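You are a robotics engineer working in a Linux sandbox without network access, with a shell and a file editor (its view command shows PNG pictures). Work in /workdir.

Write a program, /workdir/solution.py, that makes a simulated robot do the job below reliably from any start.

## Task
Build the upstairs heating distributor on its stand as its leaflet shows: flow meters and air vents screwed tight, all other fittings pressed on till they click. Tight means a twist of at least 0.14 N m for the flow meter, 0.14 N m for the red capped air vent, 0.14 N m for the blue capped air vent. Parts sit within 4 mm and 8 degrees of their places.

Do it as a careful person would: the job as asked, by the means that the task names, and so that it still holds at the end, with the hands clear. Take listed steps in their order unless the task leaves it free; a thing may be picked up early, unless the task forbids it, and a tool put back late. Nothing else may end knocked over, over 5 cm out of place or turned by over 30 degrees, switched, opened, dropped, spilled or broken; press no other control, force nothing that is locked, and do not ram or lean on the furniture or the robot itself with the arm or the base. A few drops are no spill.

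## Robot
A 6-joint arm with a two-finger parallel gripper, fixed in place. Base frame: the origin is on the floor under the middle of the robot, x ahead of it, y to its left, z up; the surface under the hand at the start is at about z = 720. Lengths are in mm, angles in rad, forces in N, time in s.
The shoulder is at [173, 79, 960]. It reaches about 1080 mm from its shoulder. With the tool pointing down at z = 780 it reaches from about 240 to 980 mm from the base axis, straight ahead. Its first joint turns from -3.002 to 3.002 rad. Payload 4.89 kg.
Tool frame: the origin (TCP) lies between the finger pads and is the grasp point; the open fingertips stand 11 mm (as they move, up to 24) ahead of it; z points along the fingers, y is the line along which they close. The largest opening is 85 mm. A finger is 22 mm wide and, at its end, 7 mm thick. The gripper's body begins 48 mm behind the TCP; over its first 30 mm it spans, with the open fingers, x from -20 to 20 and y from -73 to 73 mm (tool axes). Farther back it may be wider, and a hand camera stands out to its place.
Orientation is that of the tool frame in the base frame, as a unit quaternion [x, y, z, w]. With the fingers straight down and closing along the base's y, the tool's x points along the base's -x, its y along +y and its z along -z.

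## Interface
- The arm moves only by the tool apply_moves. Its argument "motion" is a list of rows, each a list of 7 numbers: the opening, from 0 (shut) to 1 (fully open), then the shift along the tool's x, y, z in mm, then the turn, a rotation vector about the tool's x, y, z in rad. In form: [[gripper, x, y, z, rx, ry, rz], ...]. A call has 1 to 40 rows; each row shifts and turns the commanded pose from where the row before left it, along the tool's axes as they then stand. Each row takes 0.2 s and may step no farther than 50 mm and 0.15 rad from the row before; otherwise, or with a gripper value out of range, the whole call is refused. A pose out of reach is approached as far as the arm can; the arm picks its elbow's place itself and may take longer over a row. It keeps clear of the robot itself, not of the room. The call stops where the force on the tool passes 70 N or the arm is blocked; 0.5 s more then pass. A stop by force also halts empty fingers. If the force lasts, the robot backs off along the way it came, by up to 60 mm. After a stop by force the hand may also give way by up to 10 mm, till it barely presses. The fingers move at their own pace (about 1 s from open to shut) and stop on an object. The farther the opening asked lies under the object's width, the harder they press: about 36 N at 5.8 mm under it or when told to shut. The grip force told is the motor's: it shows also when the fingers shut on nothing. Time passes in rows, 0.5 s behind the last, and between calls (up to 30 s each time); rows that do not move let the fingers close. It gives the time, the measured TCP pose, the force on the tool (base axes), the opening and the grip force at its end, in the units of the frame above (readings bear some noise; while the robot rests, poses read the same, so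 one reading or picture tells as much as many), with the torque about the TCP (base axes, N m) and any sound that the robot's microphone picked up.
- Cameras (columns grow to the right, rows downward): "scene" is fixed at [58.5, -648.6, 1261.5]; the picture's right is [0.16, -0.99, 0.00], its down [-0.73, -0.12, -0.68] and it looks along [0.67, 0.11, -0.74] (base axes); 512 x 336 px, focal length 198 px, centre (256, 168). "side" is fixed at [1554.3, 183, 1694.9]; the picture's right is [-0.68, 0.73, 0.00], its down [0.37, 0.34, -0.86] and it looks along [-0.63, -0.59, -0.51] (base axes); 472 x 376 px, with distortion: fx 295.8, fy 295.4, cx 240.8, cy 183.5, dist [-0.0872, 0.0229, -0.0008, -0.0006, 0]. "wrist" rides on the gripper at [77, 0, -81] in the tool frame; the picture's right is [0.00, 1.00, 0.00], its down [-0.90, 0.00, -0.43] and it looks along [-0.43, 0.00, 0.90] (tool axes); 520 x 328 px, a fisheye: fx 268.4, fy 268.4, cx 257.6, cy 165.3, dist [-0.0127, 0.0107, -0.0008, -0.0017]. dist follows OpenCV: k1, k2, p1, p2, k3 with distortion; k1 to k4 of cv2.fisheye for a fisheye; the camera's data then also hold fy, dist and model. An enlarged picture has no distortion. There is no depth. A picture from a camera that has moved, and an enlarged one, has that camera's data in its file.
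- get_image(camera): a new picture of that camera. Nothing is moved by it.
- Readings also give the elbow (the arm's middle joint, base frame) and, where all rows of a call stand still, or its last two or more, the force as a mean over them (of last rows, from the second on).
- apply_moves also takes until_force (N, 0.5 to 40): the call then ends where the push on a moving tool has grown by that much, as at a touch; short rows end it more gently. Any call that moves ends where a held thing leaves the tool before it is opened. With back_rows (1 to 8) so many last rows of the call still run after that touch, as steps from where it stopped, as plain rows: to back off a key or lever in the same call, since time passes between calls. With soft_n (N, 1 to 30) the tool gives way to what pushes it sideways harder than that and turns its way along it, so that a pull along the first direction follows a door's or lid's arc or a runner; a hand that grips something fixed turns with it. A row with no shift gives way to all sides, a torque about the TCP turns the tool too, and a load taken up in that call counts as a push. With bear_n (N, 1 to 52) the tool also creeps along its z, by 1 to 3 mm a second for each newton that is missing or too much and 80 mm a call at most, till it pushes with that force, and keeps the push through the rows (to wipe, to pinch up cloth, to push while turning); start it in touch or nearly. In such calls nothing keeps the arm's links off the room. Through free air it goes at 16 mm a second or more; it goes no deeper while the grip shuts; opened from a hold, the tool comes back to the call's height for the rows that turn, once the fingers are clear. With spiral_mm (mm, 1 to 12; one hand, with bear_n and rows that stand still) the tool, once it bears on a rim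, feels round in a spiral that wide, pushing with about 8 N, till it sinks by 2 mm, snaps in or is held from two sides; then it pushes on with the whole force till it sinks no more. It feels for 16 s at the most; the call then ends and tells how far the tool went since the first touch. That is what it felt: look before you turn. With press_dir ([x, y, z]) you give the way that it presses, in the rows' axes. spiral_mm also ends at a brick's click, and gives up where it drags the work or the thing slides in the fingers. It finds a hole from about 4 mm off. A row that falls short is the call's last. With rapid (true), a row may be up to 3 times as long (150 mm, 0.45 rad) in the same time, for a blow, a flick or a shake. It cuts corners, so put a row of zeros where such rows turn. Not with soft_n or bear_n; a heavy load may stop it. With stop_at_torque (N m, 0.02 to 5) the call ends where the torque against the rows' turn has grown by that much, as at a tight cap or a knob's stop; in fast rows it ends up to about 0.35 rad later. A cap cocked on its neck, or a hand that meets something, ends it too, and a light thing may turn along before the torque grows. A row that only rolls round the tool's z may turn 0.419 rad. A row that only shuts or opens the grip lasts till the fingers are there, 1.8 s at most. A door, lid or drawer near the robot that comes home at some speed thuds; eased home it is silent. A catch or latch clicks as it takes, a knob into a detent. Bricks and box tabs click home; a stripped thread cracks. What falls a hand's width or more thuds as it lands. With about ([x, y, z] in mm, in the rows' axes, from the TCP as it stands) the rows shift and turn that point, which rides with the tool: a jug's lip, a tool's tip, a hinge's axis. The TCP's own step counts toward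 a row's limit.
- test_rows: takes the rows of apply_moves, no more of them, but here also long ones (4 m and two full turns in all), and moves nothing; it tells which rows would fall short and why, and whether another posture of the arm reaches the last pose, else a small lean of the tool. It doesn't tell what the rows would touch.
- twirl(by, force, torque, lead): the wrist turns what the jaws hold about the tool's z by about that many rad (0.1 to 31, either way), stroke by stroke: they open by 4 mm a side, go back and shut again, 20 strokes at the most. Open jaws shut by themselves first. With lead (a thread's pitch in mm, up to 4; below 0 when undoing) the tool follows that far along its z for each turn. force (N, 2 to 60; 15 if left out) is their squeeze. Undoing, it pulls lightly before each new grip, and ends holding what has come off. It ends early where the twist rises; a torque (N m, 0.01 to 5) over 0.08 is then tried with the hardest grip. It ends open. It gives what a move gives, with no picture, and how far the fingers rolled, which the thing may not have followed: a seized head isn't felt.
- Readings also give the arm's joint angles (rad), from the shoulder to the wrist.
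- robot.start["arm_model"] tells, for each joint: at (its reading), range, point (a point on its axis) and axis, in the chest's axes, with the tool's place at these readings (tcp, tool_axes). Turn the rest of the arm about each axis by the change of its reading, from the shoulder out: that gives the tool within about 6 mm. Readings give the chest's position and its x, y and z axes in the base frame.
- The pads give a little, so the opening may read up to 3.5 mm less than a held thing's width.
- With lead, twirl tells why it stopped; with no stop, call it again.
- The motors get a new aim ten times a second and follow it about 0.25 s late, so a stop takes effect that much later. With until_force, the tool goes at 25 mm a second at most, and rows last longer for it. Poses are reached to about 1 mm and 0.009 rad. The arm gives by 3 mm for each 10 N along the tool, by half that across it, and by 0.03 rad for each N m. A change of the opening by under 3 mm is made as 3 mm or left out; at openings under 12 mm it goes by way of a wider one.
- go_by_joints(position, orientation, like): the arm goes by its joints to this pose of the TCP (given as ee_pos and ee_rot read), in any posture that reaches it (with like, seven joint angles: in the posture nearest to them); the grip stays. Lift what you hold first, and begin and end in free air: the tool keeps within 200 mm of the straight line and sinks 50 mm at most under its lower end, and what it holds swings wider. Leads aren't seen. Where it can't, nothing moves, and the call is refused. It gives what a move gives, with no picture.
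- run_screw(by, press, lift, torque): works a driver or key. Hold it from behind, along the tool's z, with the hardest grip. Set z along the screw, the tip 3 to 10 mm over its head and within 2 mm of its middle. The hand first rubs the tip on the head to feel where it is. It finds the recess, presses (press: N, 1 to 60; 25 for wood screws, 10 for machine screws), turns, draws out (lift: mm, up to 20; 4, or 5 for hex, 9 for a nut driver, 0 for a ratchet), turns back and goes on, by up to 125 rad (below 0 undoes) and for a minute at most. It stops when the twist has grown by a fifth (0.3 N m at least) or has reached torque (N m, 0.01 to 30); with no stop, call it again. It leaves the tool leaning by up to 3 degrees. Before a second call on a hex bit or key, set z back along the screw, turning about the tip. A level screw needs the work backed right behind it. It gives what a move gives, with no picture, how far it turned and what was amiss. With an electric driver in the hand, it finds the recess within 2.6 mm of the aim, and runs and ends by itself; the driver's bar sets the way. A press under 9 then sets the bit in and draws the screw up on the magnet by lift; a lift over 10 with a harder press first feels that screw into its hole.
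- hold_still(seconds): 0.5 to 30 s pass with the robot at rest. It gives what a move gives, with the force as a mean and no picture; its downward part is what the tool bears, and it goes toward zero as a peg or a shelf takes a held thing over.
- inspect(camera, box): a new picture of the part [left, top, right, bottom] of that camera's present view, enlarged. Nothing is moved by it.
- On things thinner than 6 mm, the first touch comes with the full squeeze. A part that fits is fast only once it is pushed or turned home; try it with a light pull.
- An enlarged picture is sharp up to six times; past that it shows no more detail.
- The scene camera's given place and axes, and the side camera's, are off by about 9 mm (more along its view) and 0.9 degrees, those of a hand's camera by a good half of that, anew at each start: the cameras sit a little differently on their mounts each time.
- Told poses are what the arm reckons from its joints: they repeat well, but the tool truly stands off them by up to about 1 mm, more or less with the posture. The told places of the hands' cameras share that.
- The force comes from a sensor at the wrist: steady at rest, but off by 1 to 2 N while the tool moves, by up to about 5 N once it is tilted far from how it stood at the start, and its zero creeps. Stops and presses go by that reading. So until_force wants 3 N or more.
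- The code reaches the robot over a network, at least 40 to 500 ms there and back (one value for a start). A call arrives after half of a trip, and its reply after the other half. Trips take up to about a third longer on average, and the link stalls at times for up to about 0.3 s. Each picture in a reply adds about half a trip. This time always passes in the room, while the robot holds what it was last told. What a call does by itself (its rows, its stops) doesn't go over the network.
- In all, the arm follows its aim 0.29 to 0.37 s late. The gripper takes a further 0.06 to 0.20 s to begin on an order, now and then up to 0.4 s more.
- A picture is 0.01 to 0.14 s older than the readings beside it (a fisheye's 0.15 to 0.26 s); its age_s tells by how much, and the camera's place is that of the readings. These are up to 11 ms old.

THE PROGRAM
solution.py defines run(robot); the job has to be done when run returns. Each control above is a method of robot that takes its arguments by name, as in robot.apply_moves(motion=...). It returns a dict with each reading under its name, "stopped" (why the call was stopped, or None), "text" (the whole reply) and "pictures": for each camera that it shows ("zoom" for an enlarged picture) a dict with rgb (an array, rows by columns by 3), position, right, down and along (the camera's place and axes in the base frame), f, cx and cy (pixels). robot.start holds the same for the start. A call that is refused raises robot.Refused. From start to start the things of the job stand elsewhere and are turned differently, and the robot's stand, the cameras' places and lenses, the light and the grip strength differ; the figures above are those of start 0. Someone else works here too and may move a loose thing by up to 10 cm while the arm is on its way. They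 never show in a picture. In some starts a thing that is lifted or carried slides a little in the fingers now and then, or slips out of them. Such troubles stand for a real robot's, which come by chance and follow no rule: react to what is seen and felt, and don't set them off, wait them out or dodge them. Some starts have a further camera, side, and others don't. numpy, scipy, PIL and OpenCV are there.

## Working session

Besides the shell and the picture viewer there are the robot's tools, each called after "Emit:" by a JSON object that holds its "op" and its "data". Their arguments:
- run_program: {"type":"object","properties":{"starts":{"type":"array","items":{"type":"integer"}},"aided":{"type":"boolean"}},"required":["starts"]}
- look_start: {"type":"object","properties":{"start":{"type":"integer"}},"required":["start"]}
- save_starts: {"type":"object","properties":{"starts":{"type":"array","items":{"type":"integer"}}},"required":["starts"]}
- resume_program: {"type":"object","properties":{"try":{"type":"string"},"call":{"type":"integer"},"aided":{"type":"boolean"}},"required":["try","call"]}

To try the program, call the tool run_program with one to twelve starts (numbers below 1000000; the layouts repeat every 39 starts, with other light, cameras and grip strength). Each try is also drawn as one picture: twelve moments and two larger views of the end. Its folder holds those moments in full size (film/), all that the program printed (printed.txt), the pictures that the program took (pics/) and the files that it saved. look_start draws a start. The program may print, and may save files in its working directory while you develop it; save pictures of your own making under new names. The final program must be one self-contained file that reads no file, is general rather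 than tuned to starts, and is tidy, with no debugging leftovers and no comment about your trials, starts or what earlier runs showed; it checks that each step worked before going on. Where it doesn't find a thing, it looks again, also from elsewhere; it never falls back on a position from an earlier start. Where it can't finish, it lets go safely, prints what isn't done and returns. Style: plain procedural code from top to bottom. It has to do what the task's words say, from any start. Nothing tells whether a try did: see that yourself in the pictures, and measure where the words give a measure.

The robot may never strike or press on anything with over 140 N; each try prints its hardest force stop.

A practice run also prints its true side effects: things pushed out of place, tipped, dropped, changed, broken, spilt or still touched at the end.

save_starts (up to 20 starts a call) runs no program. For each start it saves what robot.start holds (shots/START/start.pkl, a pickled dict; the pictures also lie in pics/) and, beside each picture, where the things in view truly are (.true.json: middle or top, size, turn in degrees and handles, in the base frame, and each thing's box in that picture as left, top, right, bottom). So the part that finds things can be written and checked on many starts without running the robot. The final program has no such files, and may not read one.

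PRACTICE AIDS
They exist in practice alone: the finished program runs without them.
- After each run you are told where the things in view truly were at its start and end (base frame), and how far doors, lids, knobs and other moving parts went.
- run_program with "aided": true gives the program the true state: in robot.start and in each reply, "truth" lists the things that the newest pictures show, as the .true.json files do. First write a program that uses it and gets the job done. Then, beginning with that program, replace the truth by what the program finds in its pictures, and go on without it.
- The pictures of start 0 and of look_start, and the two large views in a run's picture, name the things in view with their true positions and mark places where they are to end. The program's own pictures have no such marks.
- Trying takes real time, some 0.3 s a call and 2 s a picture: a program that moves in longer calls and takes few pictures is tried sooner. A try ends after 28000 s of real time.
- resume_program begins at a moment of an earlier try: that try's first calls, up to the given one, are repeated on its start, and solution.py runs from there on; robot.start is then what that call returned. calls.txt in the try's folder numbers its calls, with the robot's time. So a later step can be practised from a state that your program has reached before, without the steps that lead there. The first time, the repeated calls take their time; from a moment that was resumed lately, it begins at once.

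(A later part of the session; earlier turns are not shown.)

Emit:
{"op": "run_program", "data": {"starts": [90,93,94,134,135,136,137,138,139,141,142,143], "aided": true}}

```text
start 90: the program ran to its end; ended at 2239 s after 610 calls; force stops 0; side effects: none; picture: runs/036_start90/film.png
truly, at the start (base frame, mm): flow bar middle [712.0, -406.0, 750.0], turned 45.0 degrees; return bar middle [757.0, -450.0, 750.0], turned 45.0 degrees; saddle clip middle [394.0, -494.0, 731.0], turned 127.0 degrees; saddle clip middle [456.0, -418.0, 731.0], turned -26.0 degrees; saddle clip middle [677.0, -360.0, 731.0], turned 144.0 degrees; saddle clip middle [289.0, -307.0, 731.0], turned 73.0 degrees; flow meter middle [647.0, -119.0, 733.0], turned 28.0 degrees; flow meter middle [951.0, -98.0, 733.0], turned 126.0 degrees; flow meter middle [859.0, 2.0, 733.0], turned 67.0 degrees; flow meter middle [1018.0, -229.0, 733.0], turned 104.0 degrees; red capped air vent middle [767.0, -37.0, 735.0], turned -155.0 degrees; blue capped air vent middle [520.0, -726.0, 735.0], turned 164.0 degrees; valve actuator middle [971.0, -304.0, 740.0], turned 130.0 degrees; valve actuator middle [921.0, -257.0, 740.0], turned -155.0 degrees; valve actuator middle [879.0, -151.0, 740.0], turned 164.0 degrees; valve actuator middle [799.0, 99.0, 740.0], turned -6.0 degrees
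truly, at the end (base frame, mm): flow bar middle [573.0, -267.0, 800.0], turned 45.0 degrees; return bar middle [637.0, -331.0, 767.0], turned 45.0 degrees; saddle clip middle [743.0, -226.0, 777.0], turned -135.0 degrees; saddle clip middle [580.0, -389.0, 777.0], turned 45.0 degrees; saddle clip middle [679.0, -163.0, 810.0], turned -135.0 degrees; saddle clip middle [516.0, -325.0, 810.0], turned 45.0 degrees; flow meter middle [650.0, -191.0, 846.0], turned 17.0 degrees; flow meter middle [615.0, -226.0, 846.0], turned 49.0 degrees; flow meter middle [544.0, -297.0, 846.0], turned -115.0 degrees; flow meter middle [579.0, -261.0, 846.0], turned -140.0 degrees; red capped air vent middle [708.0, -133.0, 842.0], turned 44.0 degrees; blue capped air vent middle [771.0, -196.0, 809.0], turned 70.0 degrees; valve actuator middle [608.0, -361.0, 810.0], turned -126.0 degrees; valve actuator middle [714.0, -254.0, 810.0], turned 128.0 degrees; valve actuator middle [678.0, -290.0, 810.0], turned -126.0 degrees; valve actuator middle [643.0, -325.0, 810.0], turned 69.0 degrees
filled 20 t 2239.2 cpu 150 wall 2034

start 93: the program ran to its end; ended at 1987 s after 636 calls; force stops 0; side effects: none; picture: runs/036_start93/film.png
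truly, at the start (base frame, mm): flow bar middle [641.0, -476.0, 750.0], turned 45.0 degrees; return bar middle [772.0, -527.0, 749.0], turned 46.0 degrees; saddle clip middle [356.0, -536.0, 731.0], turned 119.0 degrees; saddle clip middle [596.0, -686.0, 731.0], turned -53.0 degrees; saddle clip middle [183.0, -542.0, 731.0], turned -139.0 degrees; saddle clip middle [432.0, -613.0, 731.0], turned -106.0 degrees; flow meter middle [852.0, 5.0, 733.0], turned -28.0 degrees; flow meter middle [888.0, -316.0, 733.0], turned 55.0 degrees; flow meter middle [658.0, -110.0, 733.0], turned -87.0 degrees; flow meter middle [699.0, -155.0, 733.0], turned -179.0 degrees; red capped air vent middle [769.0, 15.0, 735.0], turned 75.0 degrees; blue capped air vent middle [522.0, -714.0, 735.0], turned 88.0 degrees; valve actuator middle [811.0, -58.0, 740.0], turned 51.0 degrees; valve actuator middle [834.0, -149.0, 740.0], turned -15.0 degrees; valve actuator middle [549.0, -155.0, 740.0], turned 113.0 degrees; valve actuator middle [731.0, -43.0, 740.0], turned -109.0 degrees
truly, at the end (base frame, mm): flow bar middle [503.0, -338.0, 800.0], turned 45.0 degrees; return bar middle [566.0, -402.0, 767.0], turned 45.0 degrees; saddle clip middle [446.0, -396.0, 810.0], turned 45.0 degrees; saddle clip middle [608.0, -233.0, 810.0], turned 45.0 degrees; saddle clip middle [509.0, -460.0, 777.0], turned -135.0 degrees; saddle clip middle [672.0, -297.0, 777.0], turned -135.0 degrees; flow meter middle [544.0, -297.0, 846.0], turned 14.0 degrees; flow meter middle [509.0, -332.0, 846.0], turned -151.0 degrees; flow meter middle [474.0, -367.0, 846.0], turned 20.0 degrees; flow meter middle [580.0, -261.0, 846.0], turned 47.0 degrees; red capped air vent middle [637.0, -203.0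, 842.0], turned -109.0 degrees; blue capped air vent middle [701.0, -267.0, 809.0], turned -110.0 degrees; valve actuator middle [537.0, -431.0, 810.0], turned 54.0 degrees; valve actuator middle [643.0, -325.0, 810.0], turned 77.0 degrees; valve actuator middle [572.0, -396.0, 810.0], turned -92.0 degrees; valve actuator middle [607.0, -361.0, 810.0], turned -45.0 degrees
Setback: the actuator left the fingers.
Setback: the blue vent left the fingers.
Setback: the blue vent left the fingers.
filled 20 t 1986.7 cpu 159 wall 1915

start 94: the program ran to its end; ended at 2090 s after 641 calls; force stops 0; side effects: none; picture: runs/036_start94/film.png
truly, at the start (base frame, mm): flow bar middle [712.0, -406.0, 750.0], turned 45.0 degrees; return bar middle [757.0, -450.0, 750.0], turned 45.0 degrees; saddle clip middle [551.0, -643.0, 731.0], turned 133.0 degrees; saddle clip middle [515.0, -209.0, 731.0], turned -47.0 degrees; saddle clip middle [400.0, -349.0, 731.0], turned 174.0 degrees; saddle clip middle [325.0, -420.0, 731.0], turned 144.0 degrees; flow meter middle [873.0, -20.0, 733.0], turned 26.0 degrees; flow meter middle [484.0, -274.0, 733.0], turned 11.0 degrees; flow meter middle [636.0, -122.0, 733.0], turned -118.0 degrees; flow meter middle [673.0, -21.0, 733.0], turned -166.0 degrees; red capped air vent middle [784.0, -53.0, 735.0], turned 60.0 degrees; blue capped air vent middle [489.0, -447.0, 735.0], turned 10.0 degrees; valve actuator middle [909.0, -172.0, 740.0], turned -30.0 degrees; valve actuator middle [974.0, -110.0, 740.0], turned 148.0 degrees; valve actuator middle [580.0, -162.0, 740.0], turned 167.0 degrees; valve actuator middle [750.0, 91.0, 740.0], turned -84.0 degrees
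truly, at the end (base frame, mm): flow bar middle [574.0, -267.0, 800.0], turned 45.0 degrees; return bar middle [638.0, -331.0, 767.0], turned 45.0 degrees; saddle clip middle [516.0, -325.0, 810.0], turned -135.0 degrees; saddle clip middle [679.0, -163.0, 810.0], turned 45.0 degrees; saddle clip middle [580.0, -389.0, 777.0], turned -135.0 degrees; saddle clip middle [743.0, -226.0, 777.0], turned -135.0 degrees; flow meter middle [615.0, -226.0, 846.0], turned 27.0 degrees; flow meter middle [545.0, -296.0, 846.0], turned -82.0 degrees; flow meter middle [580.0, -261.0, 846.0], turned 85.0 degrees; flow meter middle [651.0, -190.0, 846.0], turned 0.0 degrees; red capped air vent middle [708.0, -132.0, 842.0], turned 131.0 degrees; blue capped air vent middle [772.0, -196.0, 809.0], turned -131.0 degrees; valve actuator middle [679.0, -289.0, 810.0], turned -97.0 degrees; valve actuator middle [644.0, -325.0, 810.0], turned -7.0 degrees; valve actuator middle [714.0, -254.0, 810.0], turned 74.0 degrees; valve actuator middle [608.0, -360.0, 810.0], turned 81.0 degrees
Setback: the red vent left the fingers.
Setback: the red vent left the fingers.
Setback: the meter left the fingers.
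Setback: the actuator left the fingers.
Setback: the actuator left the fingers.
filled 20 t 2089.9 cpu 160 wall 1964

start 134: the program ran to its end; ended at 2464 s after 707 calls; force stops 0; side effects: none; picture: runs/036_start134/film.png
truly, at the start (base frame, mm): flow bar middle [712.0, -547.0, 750.0], turned 45.0 degrees; return bar middle [757.0, -592.0, 750.0], turned 45.0 degrees; saddle clip middle [404.0, -484.0, 731.0], turned -59.0 degrees; saddle clip middle [460.0, -413.0, 731.0], turned 167.0 degrees; saddle clip middle [498.0, -770.0, 731.0], turned 114.0 degrees; saddle clip middle [392.0, -561.0, 731.0], turned 53.0 degrees; flow meter middle [873.0, -546.0, 733.0], turned 162.0 degrees; flow meter middle [598.0, -315.0, 733.0], turned 32.0 degrees; flow meter middle [812.0, -244.0, 733.0], turned 25.0 degrees; flow meter middle [888.0, -308.0, 733.0], turned -2.0 degrees; red capped air vent middle [907.0, -223.0, 735.0], turned -21.0 degrees; blue capped air vent middle [282.0, -671.0, 735.0], turned 112.0 degrees; valve actuator middle [774.0, -82.0, 740.0], turned 173.0 degrees; valve actuator middle [713.0, -160.0, 740.0], turned 27.0 degrees; valve actuator middle [1014.0, -379.0, 740.0], turned 42.0 degrees; valve actuator middle [1051.0, -291.0, 740.0], turned -68.0 degrees
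truly, at the end (base frame, mm): flow bar middle [574.0, -409.0, 800.0], turned 45.0 degrees; return bar middle [638.0, -472.0, 767.0], turned 45.0 degrees; saddle clip middle [679.0, -304.0, 810.0], turned 46.0 degrees; saddle clip middle [516.0, -467.0, 810.0], turned -135.0 degrees; saddle clip middle [580.0, -530.0, 777.0], turned 45.0 degrees; saddle clip middle [743.0, -368.0, 777.0], turned 45.0 degrees; flow meter middle [545.0, -439.0, 846.0], turned -30.0 degrees; flow meter middle [615.0, -368.0, 846.0], turned -159.0 degrees; flow meter middle [580.0, -403.0, 846.0], turned -85.0 degrees; flow meter middle [650.0, -332.0, 846.0], turned -150.0 degrees; red capped air vent middle [708.0, -274.0, 842.0], turned -57.0 degrees; blue capped air vent middle [772.0, -337.0, 809.0], turned 48.0 degrees; valve actuator middle [714.0, -395.0, 810.0], turned 42.0 degrees; valve actuator middle [679.0, -431.0, 810.0], turned -156.0 degrees; valve actuator middle [608.0, -502.0, 810.0], turned -153.0 degrees; valve actuator middle [644.0, -466.0, 810.0], turned -122.0 degrees
Setback: the red handle is no longer where it was.
Setback: a finger met something beside the meter.
Setback: a finger met something beside the meter.
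Setback: the arm could not go down.
Setback: the arm could not go down.
filled 20 t 2464.0 cpu 171 wall 2326

start 135: the program ran to its end; ended at 1801 s after 528 calls; force stops 0; side effects: none; picture: runs/036_start135/film.png
truly, at the start (base frame, mm): flow bar middle [560.0, -66.0, 750.0], turned -90.0 degrees; return bar middle [497.0, -66.0, 750.0], turned -90.0 degrees; saddle clip middle [809.0, 303.0, 731.0], turned -139.0 degrees; saddle clip middle [757.0, 193.0, 731.0], turned 41.0 degrees; saddle clip middle [614.0, 15.0, 731.0], turned -3.0 degrees; saddle clip middle [819.0, 134.0, 731.0], turned -170.0 degrees; flow meter middle [795.0, -374.0, 733.0], turned -37.0 degrees; flow meter middle [818.0, -48.0, 733.0], turned 61.0 degrees; flow meter middle [497.0, -442.0, 733.0], turned -177.0 degrees; flow meter middle [644.0, -390.0, 733.0], turned 6.0 degrees; red capped air vent middle [541.0, -318.0, 735.0], turned -27.0 degrees; blue capped air vent middle [519.0, 334.0, 735.0], turned 129.0 degrees; valve actuator middle [823.0, -129.0, 740.0], turned 64.0 degrees; valve actuator middle [637.0, -458.0, 740.0], turned -137.0 degrees; valve actuator middle [502.0, -385.0, 740.0], turned -177.0 degrees; valve actuator middle [694.0, -537.0, 740.0], turned -18.0 degrees
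truly, at the end (base frame, mm): flow bar middle [755.0, -66.0, 800.0], turned -90.0 degrees; return bar middle [665.0, -67.0, 767.0], turned -90.0 degrees; saddle clip middle [665.0, 15.0, 777.0], turned -90.0 degrees; saddle clip middle [755.0, 15.0, 810.0], turned 90.0 degrees; saddle clip middle [755.0, -215.0, 810.0], turned -90.0 degrees; saddle clip middle [665.0, -215.0, 777.0], turned 90.0 degrees; flow meter middle [755.0, -124.0, 846.0], turned -154.0 degrees; flow meter middle [755.0, -174.0, 846.0], turned -133.0 degrees; flow meter middle [755.0, -74.0, 846.0], turned 94.0 degrees; flow meter middle [755.0, -24.0, 846.0], turned -180.0 degrees; red capped air vent middle [754.0, -256.0, 842.0], turned 113.0 degrees; blue capped air vent middle [664.0, -258.0, 809.0], turned -133.0 degrees; valve actuator middle [665.0, -126.0, 810.0], turned -131.0 degrees; valve actuator middle [665.0, -76.0, 810.0], turned 95.0 degrees; valve actuator middle [665.0, -26.0, 810.0], turned 96.0 degrees; valve actuator middle [665.0, -176.0, 810.0], turned -170.0 degrees
filled 20 t 1801.0 cpu 137 wall 1760

start 136: the program ran to its end; ended at 2133 s after 656 calls; force stops 0; side effects: none; picture: runs/036_start136/film.png
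truly, at the start (base frame, mm): flow bar middle [677.0, -583.0, 750.0], turned 45.0 degrees; return bar middle [721.0, -627.0, 750.0], turned 45.0 degrees; saddle clip middle [516.0, -859.0, 731.0], turned 12.0 degrees; saddle clip middle [388.0, -467.0, 731.0], turned 19.0 degrees; saddle clip middle [256.0, -549.0, 731.0], turned -139.0 degrees; saddle clip middle [316.0, -777.0, 731.0], turned 36.0 degrees; flow meter middle [969.0, -391.0, 733.0], turned -105.0 degrees; flow meter middle [908.0, -257.0, 733.0], turned 103.0 degrees; flow meter middle [869.0, -152.0, 733.0], turned -27.0 degrees; flow meter middle [820.0, -207.0, 733.0], turned -167.0 degrees; red capped air vent middle [621.0, -223.0, 735.0], turned 157.0 degrees; blue capped air vent middle [193.0, -614.0, 735.0], turned -139.0 degrees; valve actuator middle [877.0, -353.0, 740.0], turned 0.0 degrees; valve actuator middle [720.0, -227.0, 740.0], turned 156.0 degrees; valve actuator middle [773.0, -271.0, 740.0], turned 44.0 degrees; valve actuator middle [709.0, -87.0, 740.0], turned 141.0 degrees
truly, at the end (base frame, mm): flow bar middle [539.0, -444.0, 800.0], turned 45.0 degrees; return bar middle [601.0, -509.0, 767.0], turned 45.0 degrees; saddle clip middle [707.0, -403.0, 777.0], turned 45.0 degrees; saddle clip middle [644.0, -339.0, 810.0], turned 45.0 degrees; saddle clip middle [481.0, -502.0, 810.0], turned -135.0 degrees; saddle clip middle [545.0, -566.0, 777.0], turned 45.0 degrees; flow meter middle [510.0, -474.0, 846.0], turned -158.0 degrees; flow meter middle [545.0, -438.0, 846.0], turned -159.0 degrees; flow meter middle [580.0, -403.0, 846.0], turned -144.0 degrees; flow meter middle [615.0, -367.0, 846.0], turned -122.0 degrees; red capped air vent middle [673.0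, -309.0, 842.0], turned 66.0 degrees; blue capped air vent middle [736.0, -374.0, 809.0], turned 54.0 degrees; valve actuator middle [678.0, -432.0, 810.0], turned 118.0 degrees; valve actuator middle [643.0, -467.0, 810.0], turned -92.0 degrees; valve actuator middle [572.0, -538.0, 810.0], turned 98.0 degrees; valve actuator middle [607.0, -503.0, 810.0], turned -162.0 degrees
filled 20 t 2133.2 cpu 156 wall 2102

start 137: the program ran to its end; ended at 426 s after 179 calls; force stops 0; side effects: none; picture: runs/036_start137/film.png
truly, at the start (base frame, mm): flow bar middle [748.0, -512.0, 750.0], turned 45.0 degrees; return bar middle [792.0, -556.0, 750.0], turned 45.0 degrees; saddle clip middle [441.0, -747.0, 731.0], turned -49.0 degrees; saddle clip middle [457.0, -553.0, 731.0], turned 162.0 degrees; saddle clip middle [577.0, -594.0, 731.0], turned 95.0 degrees; saddle clip middle [592.0, -757.0, 731.0], turned -85.0 degrees; flow meter middle [899.0, -283.0, 733.0], turned 100.0 degrees; flow meter middle [743.0, -69.0, 733.0], turned 80.0 degrees; flow meter middle [893.0, -94.0, 733.0], turned -175.0 degrees; flow meter middle [1021.0, -410.0, 733.0], turned -53.0 degrees; red capped air vent middle [1017.0, -294.0, 735.0], turned -146.0 degrees; blue capped air vent middle [504.0, -783.0, 735.0], turned -62.0 degrees; valve actuator middle [771.0, -152.0, 740.0], turned 34.0 degrees; valve actuator middle [815.0, 12.0, 740.0], turned -20.0 degrees; valve actuator middle [1002.0, -104.0, 740.0], turned -81.0 degrees; valve actuator middle [1043.0, -194.0, 740.0], turned -12.0 degrees
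truly, at the end (base frame, mm): flow bar middle [609.0, -374.0, 800.0], turned 45.0 degrees; return bar middle [831.0, -601.0, 740.0], turned 46.0 degrees; saddle clip middle [441.0, -747.0, 731.0], turned -49.0 degrees; saddle clip middle [457.0, -553.0, 731.0], turned 162.0 degrees; saddle clip middle [360.0, -557.0, 731.0], turned 30.0 degrees; saddle clip middle [592.0, -757.0, 731.0], turned -85.0 degrees; flow meter middle [899.0, -283.0, 733.0], turned 100.0 degrees; flow meter middle [743.0, -69.0, 733.0], turned 80.0 degrees; flow meter middle [893.0, -94.0, 733.0], turned -175.0 degrees; flow meter middle [1021.0, -410.0, 733.0], turned -53.0 degrees; red capped air vent middle [1017.0, -294.0, 735.0], turned -146.0 degrees; blue capped air vent middle [504.0, -783.0, 735.0], turned -62.0 degrees; valve actuator middle [771.0, -152.0, 740.0], turned 34.0 degrees; valve actuator middle [815.0, 12.0, 740.0], turned -20.0 degrees; valve actuator middle [1002.0, -104.0, 740.0], turned -81.0 degrees; valve actuator middle [1043.0, -194.0, 740.0], turned -12.0 degrees
Setback: the return bar left the fingers.
Setback: the fingers find no way to the return bar.
Setback: the fingers find no way to the return bar.
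Setback: the fingers find no way to the return bar.
Setback: the fingers find no way to the return bar.
Setback: the fingers find no way to the return bar.
Setback: the fingers find no way to the return bar.
Setback: the fingers find no way to the return bar.
Setback: the fingers find no way to the return bar.
Setback: the fingers find no way to the return bar.
Setback: the fingers find no way to the return bar.
Setback: the fingers find no way to the return bar.
Setback: the fingers find no way to the return bar.
Setback: the fingers find no way to the return bar.
Setback: the fingers find no way to the return bar.
Setback: the fingers find no way to the return bar.
Setback: the fingers find no way to the return bar.
Setback: the fingers find no way to the return bar.
Setback: the fingers find no way to the return bar.
Setback: the fingers find no way to the return bar.
Setback: the fingers find no way to the return bar.
Setback: the fingers find no way to the return bar.
Setback: the fingers find no way to the return bar.
Setback: the fingers find no way to the return bar.
Setback: the fingers find no way to the return bar.
Setback: the fingers find no way to the return bar.
Setback: the fingers find no way to the return bar.
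Not done. Still to be put on: return bar, clip, clip, clip, clip, blue vent, red vent, meter, meter, meter, meter, actuator, actuator, actuator, actuator, blue handle, red handle, blue dial, red dial
filled 1 t 425.7 cpu 72 wall 588

start 138: the program ran to its end; ended at 1985 s after 627 calls; force stops 0; side effects: none; picture: runs/036_start138/film.png
truly, at the start (base frame, mm): flow bar middle [747.0, -370.0, 750.0], turned 45.0 degrees; return bar middle [792.0, -415.0, 750.0], turned 45.0 degrees; saddle clip middle [531.0, -703.0, 731.0], turned -160.0 degrees; saddle clip middle [390.0, -553.0, 731.0], turned -137.0 degrees; saddle clip middle [435.0, -469.0, 731.0], turned 0.0 degrees; saddle clip middle [733.0, -556.0, 731.0], turned 131.0 degrees; flow meter middle [714.0, 132.0, 733.0], turned 156.0 degrees; flow meter middle [1057.0, -145.0, 733.0], turned -63.0 degrees; flow meter middle [954.0, -182.0, 733.0], turned 117.0 degrees; flow meter middle [859.0, 53.0, 733.0], turned -46.0 degrees; red capped air vent middle [839.0, -61.0, 735.0], turned 127.0 degrees; blue capped air vent middle [278.0, -273.0, 735.0], turned -77.0 degrees; valve actuator middle [959.0, -71.0, 740.0], turned -163.0 degrees; valve actuator middle [779.0, -2.0, 740.0], turned -94.0 degrees; valve actuator middle [949.0, 85.0, 740.0], turned -64.0 degrees; valve actuator middle [1029.0, -42.0, 740.0], turned -41.0 degrees
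truly, at the end (base frame, mm): flow bar middle [609.0, -232.0, 800.0], turned 45.0 degrees; return bar middle [673.0, -296.0, 767.0], turned 45.0 degrees; saddle clip middle [615.0, -353.0, 777.0], turned -135.0 degrees; saddle clip middle [552.0, -290.0, 810.0], turned -135.0 degrees; saddle clip middle [778.0, -191.0, 777.0], turned 45.0 degrees; saddle clip middle [714.0, -127.0, 810.0], turned -135.0 degrees; flow meter middle [686.0, -155.0, 846.0], turned -97.0 degrees; flow meter middle [580.0, -262.0, 846.0], turned -153.0 degrees; flow meter middle [650.0, -191.0, 846.0], turned -55.0 degrees; flow meter middle [615.0, -226.0, 846.0], turned 47.0 degrees; red capped air vent middle [743.0, -97.0, 842.0], turned -131.0 degrees; blue capped air vent middle [807.0, -161.0, 809.0], turned -156.0 degrees; valve actuator middle [679.0, -290.0, 810.0], turned -110.0 degrees; valve actuator middle [714.0, -255.0, 810.0], turned 26.0 degrees; valve actuator middle [749.0, -219.0, 810.0], turned 126.0 degrees; valve actuator middle [643.0, -326.0, 810.0], turned 68.0 degrees
Setback: the meter left the fingers.
Setback: the actuator left the fingers.
filled 20 t 1984.8 cpu 154 wall 1903

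start 139: the program ran to its end; ended at 1946 s after 570 calls; force stops 0; side effects: none; picture: runs/036_start139/film.png
truly, at the start (base frame, mm): flow bar middle [712.0, -547.0, 750.0], turned 45.0 degrees; return bar middle [757.0, -592.0, 750.0], turned 45.0 degrees; saddle clip middle [437.0, -713.0, 731.0], turned 126.0 degrees; saddle clip middle [262.0, -643.0, 731.0], turned 158.0 degrees; saddle clip middle [439.0, -543.0, 731.0], turned -101.0 degrees; saddle clip middle [360.0, -701.0, 731.0], turned 14.0 degrees; flow meter middle [677.0, -48.0, 733.0], turned -11.0 degrees; flow meter middle [985.0, -323.0, 733.0], turned -134.0 degrees; flow meter middle [700.0, -182.0, 733.0], turned -56.0 degrees; flow meter middle [848.0, -301.0, 733.0], turned 112.0 degrees; red capped air vent middle [1009.0, -229.0, 735.0], turned -42.0 degrees; blue capped air vent middle [343.0, -544.0, 735.0], turned -135.0 degrees; valve actuator middle [938.0, -415.0, 740.0], turned 129.0 degrees; valve actuator middle [876.0, -111.0, 740.0], turned 59.0 degrees; valve actuator middle [956.0, -158.0, 740.0], turned -92.0 degrees; valve actuator middle [872.0, -204.0, 740.0], turned 47.0 degrees
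truly, at the end (base frame, mm): flow bar middle [574.0, -408.0, 800.0], turned 45.0 degrees; return bar middle [637.0, -473.0, 767.0], turned 45.0 degrees; saddle clip middle [679.0, -304.0, 810.0], turned -134.0 degrees; saddle clip middle [743.0, -368.0, 777.0], turned -135.0 degrees; saddle clip middle [516.0, -467.0, 810.0], turned -135.0 degrees; saddle clip middle [580.0, -530.0, 777.0], turned 45.0 degrees; flow meter middle [615.0, -367.0, 846.0], turned -4.0 degrees; flow meter middle [545.0, -438.0, 846.0], turned 107.0 degrees; flow meter middle [580.0, -402.0, 846.0], turned -1.0 degrees; flow meter middle [651.0, -331.0, 846.0], turned -60.0 degrees; red capped air vent middle [708.0, -273.0, 842.0], turned -70.0 degrees; blue capped air vent middle [771.0, -338.0, 809.0], turned -137.0 degrees; valve actuator middle [608.0, -503.0, 810.0], turned -129.0 degrees; valve actuator middle [643.0, -467.0, 810.0], turned -128.0 degrees; valve actuator middle [713.0, -396.0, 810.0], turned 43.0 degrees; valve actuator middle [678.0, -432.0, 810.0], turned 74.0 degrees
filled 20 t 1946.0 cpu 133 wall 1842

start 141: the program ran to its end; ended at 2075 s after 641 calls; force stops 0; side effects: none; picture: runs/036_start141/film.png
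truly, at the start (base frame, mm): flow bar middle [677.0, -441.0, 750.0], turned 45.0 degrees; return bar middle [721.0, -486.0, 750.0], turned 45.0 degrees; saddle clip middle [280.0, -616.0, 731.0], turned 25.0 degrees; saddle clip middle [426.0, -560.0, 731.0], turned -44.0 degrees; saddle clip middle [469.0, -798.0, 731.0], turned -29.0 degrees; saddle clip middle [274.0, -470.0, 731.0], turned 169.0 degrees; flow meter middle [830.0, -213.0, 733.0], turned 152.0 degrees; flow meter middle [769.0, -103.0, 733.0], turned 151.0 degrees; flow meter middle [791.0, -509.0, 733.0], turned 28.0 degrees; flow meter middle [932.0, -240.0, 733.0], turned -134.0 degrees; red capped air vent middle [989.0, -159.0, 735.0], turned -131.0 degrees; blue capped air vent middle [364.0, -604.0, 735.0], turned -6.0 degrees; valve actuator middle [780.0, -9.0, 740.0], turned -77.0 degrees; valve actuator middle [913.0, -33.0, 740.0], turned -20.0 degrees; valve actuator middle [734.0, -166.0, 740.0], turned 141.0 degrees; valve actuator middle [610.0, -145.0, 740.0], turned -148.0 degrees
truly, at the end (base frame, mm): flow bar middle [538.0, -304.0, 800.0], turned 45.0 degrees; return bar middle [601.0, -367.0, 767.0], turned 45.0 degrees; saddle clip middle [544.0, -424.0, 777.0], turned 45.0 degrees; saddle clip middle [643.0, -198.0, 810.0], turned 45.0 degrees; saddle clip middle [481.0, -361.0, 810.0], turned 45.0 degrees; saddle clip middle [707.0, -262.0, 777.0], turned -135.0 degrees; flow meter middle [544.0, -298.0, 846.0], turned 64.0 degrees; flow meter middle [579.0, -262.0, 846.0], turned 73.0 degrees; flow meter middle [614.0, -227.0, 846.0], turned -108.0 degrees; flow meter middle [508.0, -333.0, 846.0], turned 75.0 degrees; red capped air vent middle [672.0, -169.0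, 842.0], turned 15.0 degrees; blue capped air vent middle [736.0, -232.0, 809.0], turned -156.0 degrees; valve actuator middle [572.0, -396.0, 810.0], turned 50.0 degrees; valve actuator middle [643.0, -325.0, 810.0], turned 103.0 degrees; valve actuator middle [678.0, -290.0, 810.0], turned -69.0 degrees; valve actuator middle [607.0, -361.0, 810.0], turned -18.0 degrees
Setback: the meter left the fingers.
Setback: the red handle left the fingers.
filled 20 t 2075.1 cpu 159 wall 2062

start 142: the program ran to its end; ended at 2034 s after 625 calls; force stops 1, the hardest at 70 N; side effects: none; picture: runs/036_start142/film.png
truly, at the start (base frame, mm): flow bar middle [641.0, -477.0, 750.0], turned 45.0 degrees; return bar middle [686.0, -521.0, 750.0], turned 45.0 degrees; saddle clip middle [495.0, -752.0, 731.0], turned 154.0 degrees; saddle clip middle [428.0, -570.0, 731.0], turned 73.0 degrees; saddle clip middle [230.0, -640.0, 731.0], turned 2.0 degrees; saddle clip middle [217.0, -489.0, 731.0], turned 140.0 degrees; flow meter middle [773.0, -256.0, 733.0], turned 153.0 degrees; flow meter middle [984.0, -245.0, 733.0], turned -135.0 degrees; flow meter middle [799.0, -52.0, 733.0], turned -120.0 degrees; flow meter middle [594.0, -27.0, 733.0], turned 38.0 degrees; red capped air vent middle [755.0, -137.0, 735.0], turned 81.0 degrees; blue capped air vent middle [415.0, -722.0, 735.0], turned -95.0 degrees; valve actuator middle [669.0, -80.0, 740.0], turned -70.0 degrees; valve actuator middle [866.0, -328.0, 740.0], turned -89.0 degrees; valve actuator middle [823.0, -206.0, 740.0], turned 28.0 degrees; valve actuator middle [602.0, -153.0, 740.0], turned -158.0 degrees
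truly, at the end (base frame, mm): flow bar middle [504.0, -338.0, 800.0], turned 45.0 degrees; return bar middle [566.0, -402.0, 767.0], turned 45.0 degrees; saddle clip middle [445.0, -396.0, 810.0], turned -135.0 degrees; saddle clip middle [672.0, -297.0, 777.0], turned 45.0 degrees; saddle clip middle [509.0, -460.0, 777.0], turned 45.0 degrees; saddle clip middle [608.0, -233.0, 810.0], turned -135.0 degrees; flow meter middle [580.0, -261.0, 846.0], turned 91.0 degrees; flow meter middle [510.0, -332.0, 846.0], turned -147.0 degrees; flow meter middle [474.0, -367.0, 846.0], turned 20.0 degrees; flow meter middle [545.0, -296.0, 846.0], turned 6.0 degrees; red capped air vent middle [638.0, -203.0, 842.0], turned 31.0 degrees; blue capped air vent middle [701.0, -267.0, 809.0], turned 99.0 degrees; valve actuator middle [537.0, -432.0, 810.0], turned 19.0 degrees; valve actuator middle [607.0, -361.0, 810.0], turned 48.0 degrees; valve actuator middle [572.0, -396.0, 810.0], turned 44.0 degrees; valve actuator middle [643.0, -325.0, 810.0], turned -58.0 degrees
Setback: the actuator left the fingers.
Setback: the arm could not go down.
Setback: something was in the way of the arm.
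Setback: the actuator left the fingers.
filled 20 t 2033.5 cpu 155 wall 1957

start 143: the program ran to its end; ended at 2109 s after 669 calls; force stops 0; side effects: none; picture: runs/036_start143/film.png
truly, at the start (base frame, mm): flow bar middle [677.0, -441.0, 750.0], turned 45.0 degrees; return bar middle [721.0, -486.0, 750.0], turned 45.0 degrees; saddle clip middle [481.0, -531.0, 731.0], turned 46.0 degrees; saddle clip middle [305.0, -632.0, 731.0], turned -153.0 degrees; saddle clip middle [222.0, -428.0, 731.0], turned -22.0 degrees; saddle clip middle [543.0, -665.0, 731.0], turned -144.0 degrees; flow meter middle [1005.0, -220.0, 733.0], turned 100.0 degrees; flow meter middle [763.0, -16.0, 733.0], turned -10.0 degrees; flow meter middle [910.0, -65.0, 733.0], turned -150.0 degrees; flow meter middle [924.0, -154.0, 733.0], turned -72.0 degrees; red capped air vent middle [863.0, -22.0, 735.0], turned -131.0 degrees; blue capped air vent middle [270.0, -368.0, 735.0], turned 47.0 degrees; valve actuator middle [883.0, -285.0, 740.0], turned -72.0 degrees; valve actuator middle [790.0, -145.0, 740.0], turned -114.0 degrees; valve actuator middle [825.0, 50.0, 740.0], turned 126.0 degrees; valve actuator middle [720.0, -83.0, 740.0], turned -96.0 degrees
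truly, at the end (base frame, mm): flow bar middle [538.0, -304.0, 800.0], turned 45.0 degrees; return bar middle [602.0, -366.0, 767.0], turned 45.0 degrees; saddle clip middle [707.0, -261.0, 777.0], turned 45.0 degrees; saddle clip middle [481.0, -361.0, 810.0], turned -135.0 degrees; saddle clip middle [644.0, -198.0, 810.0], turned 45.0 degrees; saddle clip middle [545.0, -424.0, 777.0], turned -136.0 degrees; flow meter middle [509.0, -333.0, 846.0], turned 113.0 degrees; flow meter middle [614.0, -227.0, 846.0], turned -105.0 degrees; flow meter middle [544.0, -298.0, 846.0], turned -115.0 degrees; flow meter middle [579.0, -262.0, 846.0], turned -95.0 degrees; red capped air vent middle [672.0, -168.0, 842.0], turned -132.0 degrees; blue capped air vent middle [737.0, -231.0, 809.0], turned -84.0 degrees; valve actuator middle [679.0, -289.0, 810.0], turned 63.0 degrees; valve actuator middle [573.0, -395.0, 810.0], turned 23.0 degrees; valve actuator middle [644.0, -324.0, 810.0], turned -128.0 degrees; valve actuator middle [608.0, -360.0, 810.0], turned 33.0 degrees
filled 20 t 2109.0 cpu 166 wall 2071
```

```bash
cd /workdir; python dev/tv.py runs/036_start137 | cut -c1-220 | head -30; echo; grep -n -B7 -A3 "Setback" runs/036_start134/trace.txt | grep -v "picture" | cut -c1-260 | sed -n 10,70p
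```

```text
  45 clip to spot c13.6 w 55 16 sw22 from [-212.5 -88.8] to [-340. 90.] ^-0.5 w54.3 ^0.2
  57 blue handle to spot c69.7 w 16 9 sw120 from [-110.4 112.8] to [-391.5 178.4] ^0.3 w17.6 ^0.5
= 67 flow bar
  69 flow bar final c1.2 w 32 16 sw0 from [-32.9 -150.9] to [0. 45.] ^0.3 w31.9 ^8.5 ^1.1
  bar True[-0.5 45. 62.] flow bar: [0.2 -0.7 -4.1]
= 85 return bar
  87 return bar final c1.7 w 32 16 sw15 from [-33.6 -213.6] to [0. -45.] ^0.9 w31.9 [94 lay_in/bring/travel LEFT]
  94 !!! Setback: the return bar left the fingers.
  99 !!! search return bar (array([-39. , -276.2, 18.6]), 'return bar: [-1.6 2.8 1.4] yaw 46.0 vs -44 tilt 99 vs 104')
  101 !!! Setback: the fingers find no way to the return bar.
  104 !!! Setback: the fingers find no way to the return bar.
  107 !!! Setback: the fingers find no way to the return bar.
  110 !!! Setback: the fingers find no way to the return bar.
  113 !!! Setback: the fingers find no way to the return bar.
  116 !!! Setback: the fingers find no way to the return bar.
  119 !!! Setback: the fingers find no way to the return bar.
  122 !!! Setback: the fingers find no way to the return bar.
  125 !!! Setback: the fingers find no way to the return bar.
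  128 !!! Setback: the fingers find no way to the return bar.
  131 !!! Setback: the fingers find no way to the return bar.
  134 !!! Setback: the fingers find no way to the return bar.
= 134 return bar
  137 !!! Setback: the fingers find no way to the return bar.
  140 !!! Setback: the fingers find no way to the return bar.
  143 !!! Setback: the fingers find no way to the return bar.
  147 !!! Setback: the fingers find no way to the return bar.
  150 !!! Setback: the fingers find no way to the return bar.
  153 !!! Setback: the fingers find no way to the return bar.
  156 !!! Setback: the fingers find no way to the return bar.

--
207-   recheck True meter: truth-belief [-0.  -0.8  0. ] yaw -111.0 vs 165 tilt 91 vs 90
208---- move meter to spot cost 46.5 w 26 9 swing 60 from [  65.9 -244.4   13. ] to [-380.  220.    0.]
209-159 draw_in/take/travel 3  t 440.6 [847.4, -542.8, 808.9] F [0.5, -1.6, 0.4] T [0.16, 0.1, 0.11] w 34.7
211-161 draw_in/take/sweep 1  t 443.1 [847.3, -543.0, 798.4] F [1.8, -1.9, 0.5] T [0.2, 0.28, 0.11] w 34.7
212-162 draw_in/take/lower 9 {'until_force': 7} t 446.1 [847.6, -543.3, 760.4] F [0.4, -2.3, 0.6] T [0.18, 0.16, 0.12] w 34.7 STOP
213-   above 11.8
214:!!! Setback: a finger met something beside the meter.
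215-163 recover/back_off 5  t 448.2 [847.6, -542.6, 819.9] F [0.9, -2.0, -0.5] T [0.19, 0.07, 0.11] w 34.7
216-=== checkpoint 163  cpu 69 wall 616
217-164 recheck/look_at/travel 11  t 452.8 [946.3, -311.8, 834.1] F [1.0, -1.1, 0.6] T [0.12, 0.16, 0.01] w 85.3
--
240-   recheck True meter: truth-belief [-0.3 -1.2  0. ] yaw -111.0 vs 166 tilt 91 vs 90
241---- move meter to spot cost 49.5 w 26 9 swing 60 from [  66.4 -244.3   13. ] to [-380.  220.    0.]
242-180 draw_in/take/travel 3  t 492.1 [847.5, -542.3, 808.6] F [0.6, -1.2, 0.6] T [0.12, 0.12, 0.08] w 34.7
244-182 draw_in/take/sweep 1  t 494.6 [847.5, -542.4, 798.3] F [1.0, -2.2, 0.8] T [0.26, 0.19, 0.15] w 34.7
245-183 draw_in/take/lower 9 {'until_force': 7} t 497.5 [847.4, -542.8, 760.6] F [0.2, -1.7, 1.1] T [0.1, 0.16, 0.08] w 34.7 STOP
246-   above 12.0
247:!!! Setback: a finger met something beside the meter.
248-184 recover/back_off 5  t 499.6 [847.9, -542.7, 821.0] F [0.8, -1.7, 0.3] T [0.17, 0.13, 0.1] w 34.7
249-=== checkpoint 184  cpu 75 wall 658
250-185 recheck/look_at/travel 3  t 502.4 [820.8, -531.8, 827.9] F [0.6, -0.9, -0.3] T [0.12, 0.09, 0.03] w 85.3
--
433-   recheck True clip: truth-belief [ 0.6 -0.3 -0.5] yaw -59.0 vs -60 tilt 0 vs 0
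434---- move clip final cost 11.3 w 55 16 swing 7 from [-206.9  111.7   11.5] to [114.2  44.7  78.5]
435-313 work_on/take/travel 4  t 854.6 [402.4, -482.6, 804.5] F [0.0, 0.2, 0.5] T [-0.02, 0.01, 0.03] w 71.1
437-315 work_on/take/sweep 1  t 857.1 [402.5, -482.5, 793.7] F [-0.2, 0.1, 0.5] T [-0.03, -0.01, 0.02] w 71.1
438-316 work_on/take/lower 9 {'until_force': 7} t 860.6 [402.8, -482.7, 743.8] F [0.4, -0.1, 1.4] T [0.02, 0.08, 0.02] w 71.1 the forearm leant on something, up to 5 N
439:!!! Setback: the arm could not go down.
440-317 recover/back_off 5  t 862.7 [402.7, -482.4, 803.2] F [0.0, 0.0, -0.3] T [-0.03, 0.01, 0.01] w 71.1
441-318 recheck/look_at/travel 4  t 865.1 [376.1, -500.3, 825.7] F [-0.2, -0.6, -0.1] T [0.1, -0.03, 0.01] w 85.3
443-   recheck True clip: truth-belief [ 0.6 -0.3 -0.5] yaw -59.0 vs -60 tilt 0 vs 0
444---- move clip final cost 14.3 w 55 16 swing 7 from [-206.9  111.7   11.5] to [114.2  44.7  78.5]
445-320 work_on/take/travel 4  t 868.9 [403.1, -482.4, 804.6] F [-0.5, 0.2, 0.3] T [-0.05, -0.05, 0.03] w 71.1
447-322 work_on/take/sweep 1  t 871.3 [403.0, -482.2, 793.8] F [-0.2, 0.3, 1.4] T [-0.04, 0.01, 0.02] w 71.1
448-323 work_on/take/lower 9 {'until_force': 7} t 874.8 [402.6, -482.5, 744.0] F [-0.3, -0.2, 0.7] T [0.03, -0.02, 0.03] w 71.1 the forearm leant on something, up to 5 N
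449:!!! Setback: the arm could not go down.
450-324 recover/back_off 5  t 876.9 [402.6, -482.3, 803.6] F [0.1, -0.6, 0.0] T [0.08, 0.02, 0.01] w 71.1 the forearm leant on something, up to 5 N
451-325 recover 3  t 878.6 [380.2, -425.8, 902.6] F [0.3, 0.0, 0.8] T [0.02, 0.06, 0.0] w 71.1
452-326 recheck/look_at/travel 4  t 880.9 [376.1, -500.1, 826.7] F [-0.1, -1.1, 0.1] T [0.15, 0.01, 0.04] w 85.3
```

```bash
cd /workdir && grep -n -B8 -A4 "Setback: the arm could\|Setback: something" runs/036_start142/trace.txt | cut -c1-330; grep -c "leant" runs/036_*/trace.txt; grep "force passed\|70 N" runs/036_start142/trace.txt | cut -c1-300
```

```text
330-250 work_on/take/picture picture 
331-251 work_on/take/sweep 1  t 770.5 [798.7, -54.1, 799.1] F [-0.6, -1.1, 1.8] T [0.03, 0.01, 0.0] w 41.6
332-252 work_on/take/lower 9 {'until_force': 7} t 773.7 [798.7, -54.0, 748.7] F [-0.7, -1.0, 1.5] T [0.05, -0.03, 0.01] w 41.6
333-   above 0.1
334-253 work_on/take/grip 1  t 776.0 [798.7, -54.1, 748.8] F [-0.6, -0.8, 1.8] T [0.0, -0.01, 0.0] w 26.0
335-254 work_on/take/back_off 5  t 777.7 [798.6, -54.0, 808.5] F [-0.4, -1.0, 0.3] T [0.08, -0.02, -0.01] w 26.0
336-255 set_down/bring/travel 18  t 782.4 [785.8, -101.0, 780.4] F [0.3, -0.6, 0.2] T [0.2, -0.07, -0.03] w 26.0
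337-256 work_on/set_down/lower 12 {'until_force': 4} t 785.8 [786.3, -101.8, 749.3] F [-0.6, -0.5, 2.8] T [0.16, 0.0, -0.05] w 26.0 the wrist leant on something, up to 12 N
338:!!! Setback: the arm could not go down.
339-257 recover/back_off 5  t 787.6 [785.4, -101.2, 805.5] F [0.2, -0.4, 0.0] T [0.14, -0.05, -0.02] w 26.0 the wrist leant on something, up to 14 N
340-258 recover 3  t 789.0 [726.4, -97.5, 905.2] F [0.2, -0.3, -0.3] T [0.13, -0.03, -0.02] w 26.0
341-259 set_down/bring/travel 17  t 793.2 [798.8, -54.6, 778.9] F [-0.7, -0.7, 0.8] T [0.0, -0.04, -0.01] w 26.0
342-260 recover/set_down/lower 12 {'until_force': 4} t 796.3 [798.4, -54.4, 749.2] F [0.1, -1.1, 2.4] T [0.03, 0.03, 0.02] w 26.0 STOP
--
351-266 work_on/take/picture picture 
352-267 work_on/take/sweep 1  t 808.3 [799.5, -56.2, 798.5] F [-0.2, -1.3, 1.5] T [0.07, 0.04, 0.04] w 42.0
353-268 work_on/take/lower 9 {'until_force': 7} t 811.5 [799.3, -55.8, 748.1] F [-0.8, -1.0, 2.0] T [0.0, -0.02, 0.0] w 42.0
354-   above -0.5
355-269 work_on/take/grip 1  t 813.8 [799.2, -55.7, 748.1] F [-0.9, -0.8, 2.2] T [-0.04, -0.02, -0.02] w 25.6
356-270 work_on/take/back_off 5  t 815.6 [799.9, -55.5, 808.8] F [-0.5, -1.0, 0.8] T [0.04, -0.01, -0.01] w 25.6
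357-271 set_down/bring/travel 18  t 820.4 [800.1, -45.0, 784.5] F [0.0, -0.9, -0.1] T [0.19, -0.08, -0.04] w 25.6 stopped in row 18: the force on the tool passed its limit at 70 N (the readings are from after the stop); the commanded pose is now the measured one
358-272 set_down/bring/travel 4  t 822.1 [784.5, -50.5, 869.3] F [0.2, -0.4, -0.5] T [0.09, -0.01, -0.01] w 25.6
359:!!! Setback: something was in the way of the arm.
360-273 recover/back_off 5  t 824.0 [786.1, -52.1, 928.6] F [0.2, -0.6, -0.5] T [0.12, -0.01, -0.03] w 25.6
361-274 set_down/bring/travel 17  t 828.2 [799.7, -55.9, 777.6] F [-0.4, -0.9, 1.3] T [0.0, 0.02, 0.01] w 25.6
362-275 recover/set_down/lower 12 {'until_force': 4} t 831.0 [800.0, -56.4, 748.5] F [0.0, -0.8, 2.7] T [-0.04, 0.05, 0.01] w 25.6 STOP
363-   above 0.4
runs/036_start134/trace.txt:3
runs/036_start135/trace.txt:0
runs/036_start136/trace.txt:0
runs/036_start137/trace.txt:0
runs/036_start138/trace.txt:0
runs/036_start139/trace.txt:0
runs/036_start141/trace.txt:0
runs/036_start142/trace.txt:2
runs/036_start143/trace.txt:0
runs/036_start90/trace.txt:0
runs/036_start93/trace.txt:0
runs/036_start94/trace.txt:0
271 set_down/bring/travel 18  t 820.4 [800.1, -45.0, 784.5] F [0.0, -0.9, -0.1] T [0.19, -0.08, -0.04] w 25.6 stopped in row 18: the force on the tool passed its limit at 70 N (the readings are from after the stop); the commanded pose is now the measured one
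```

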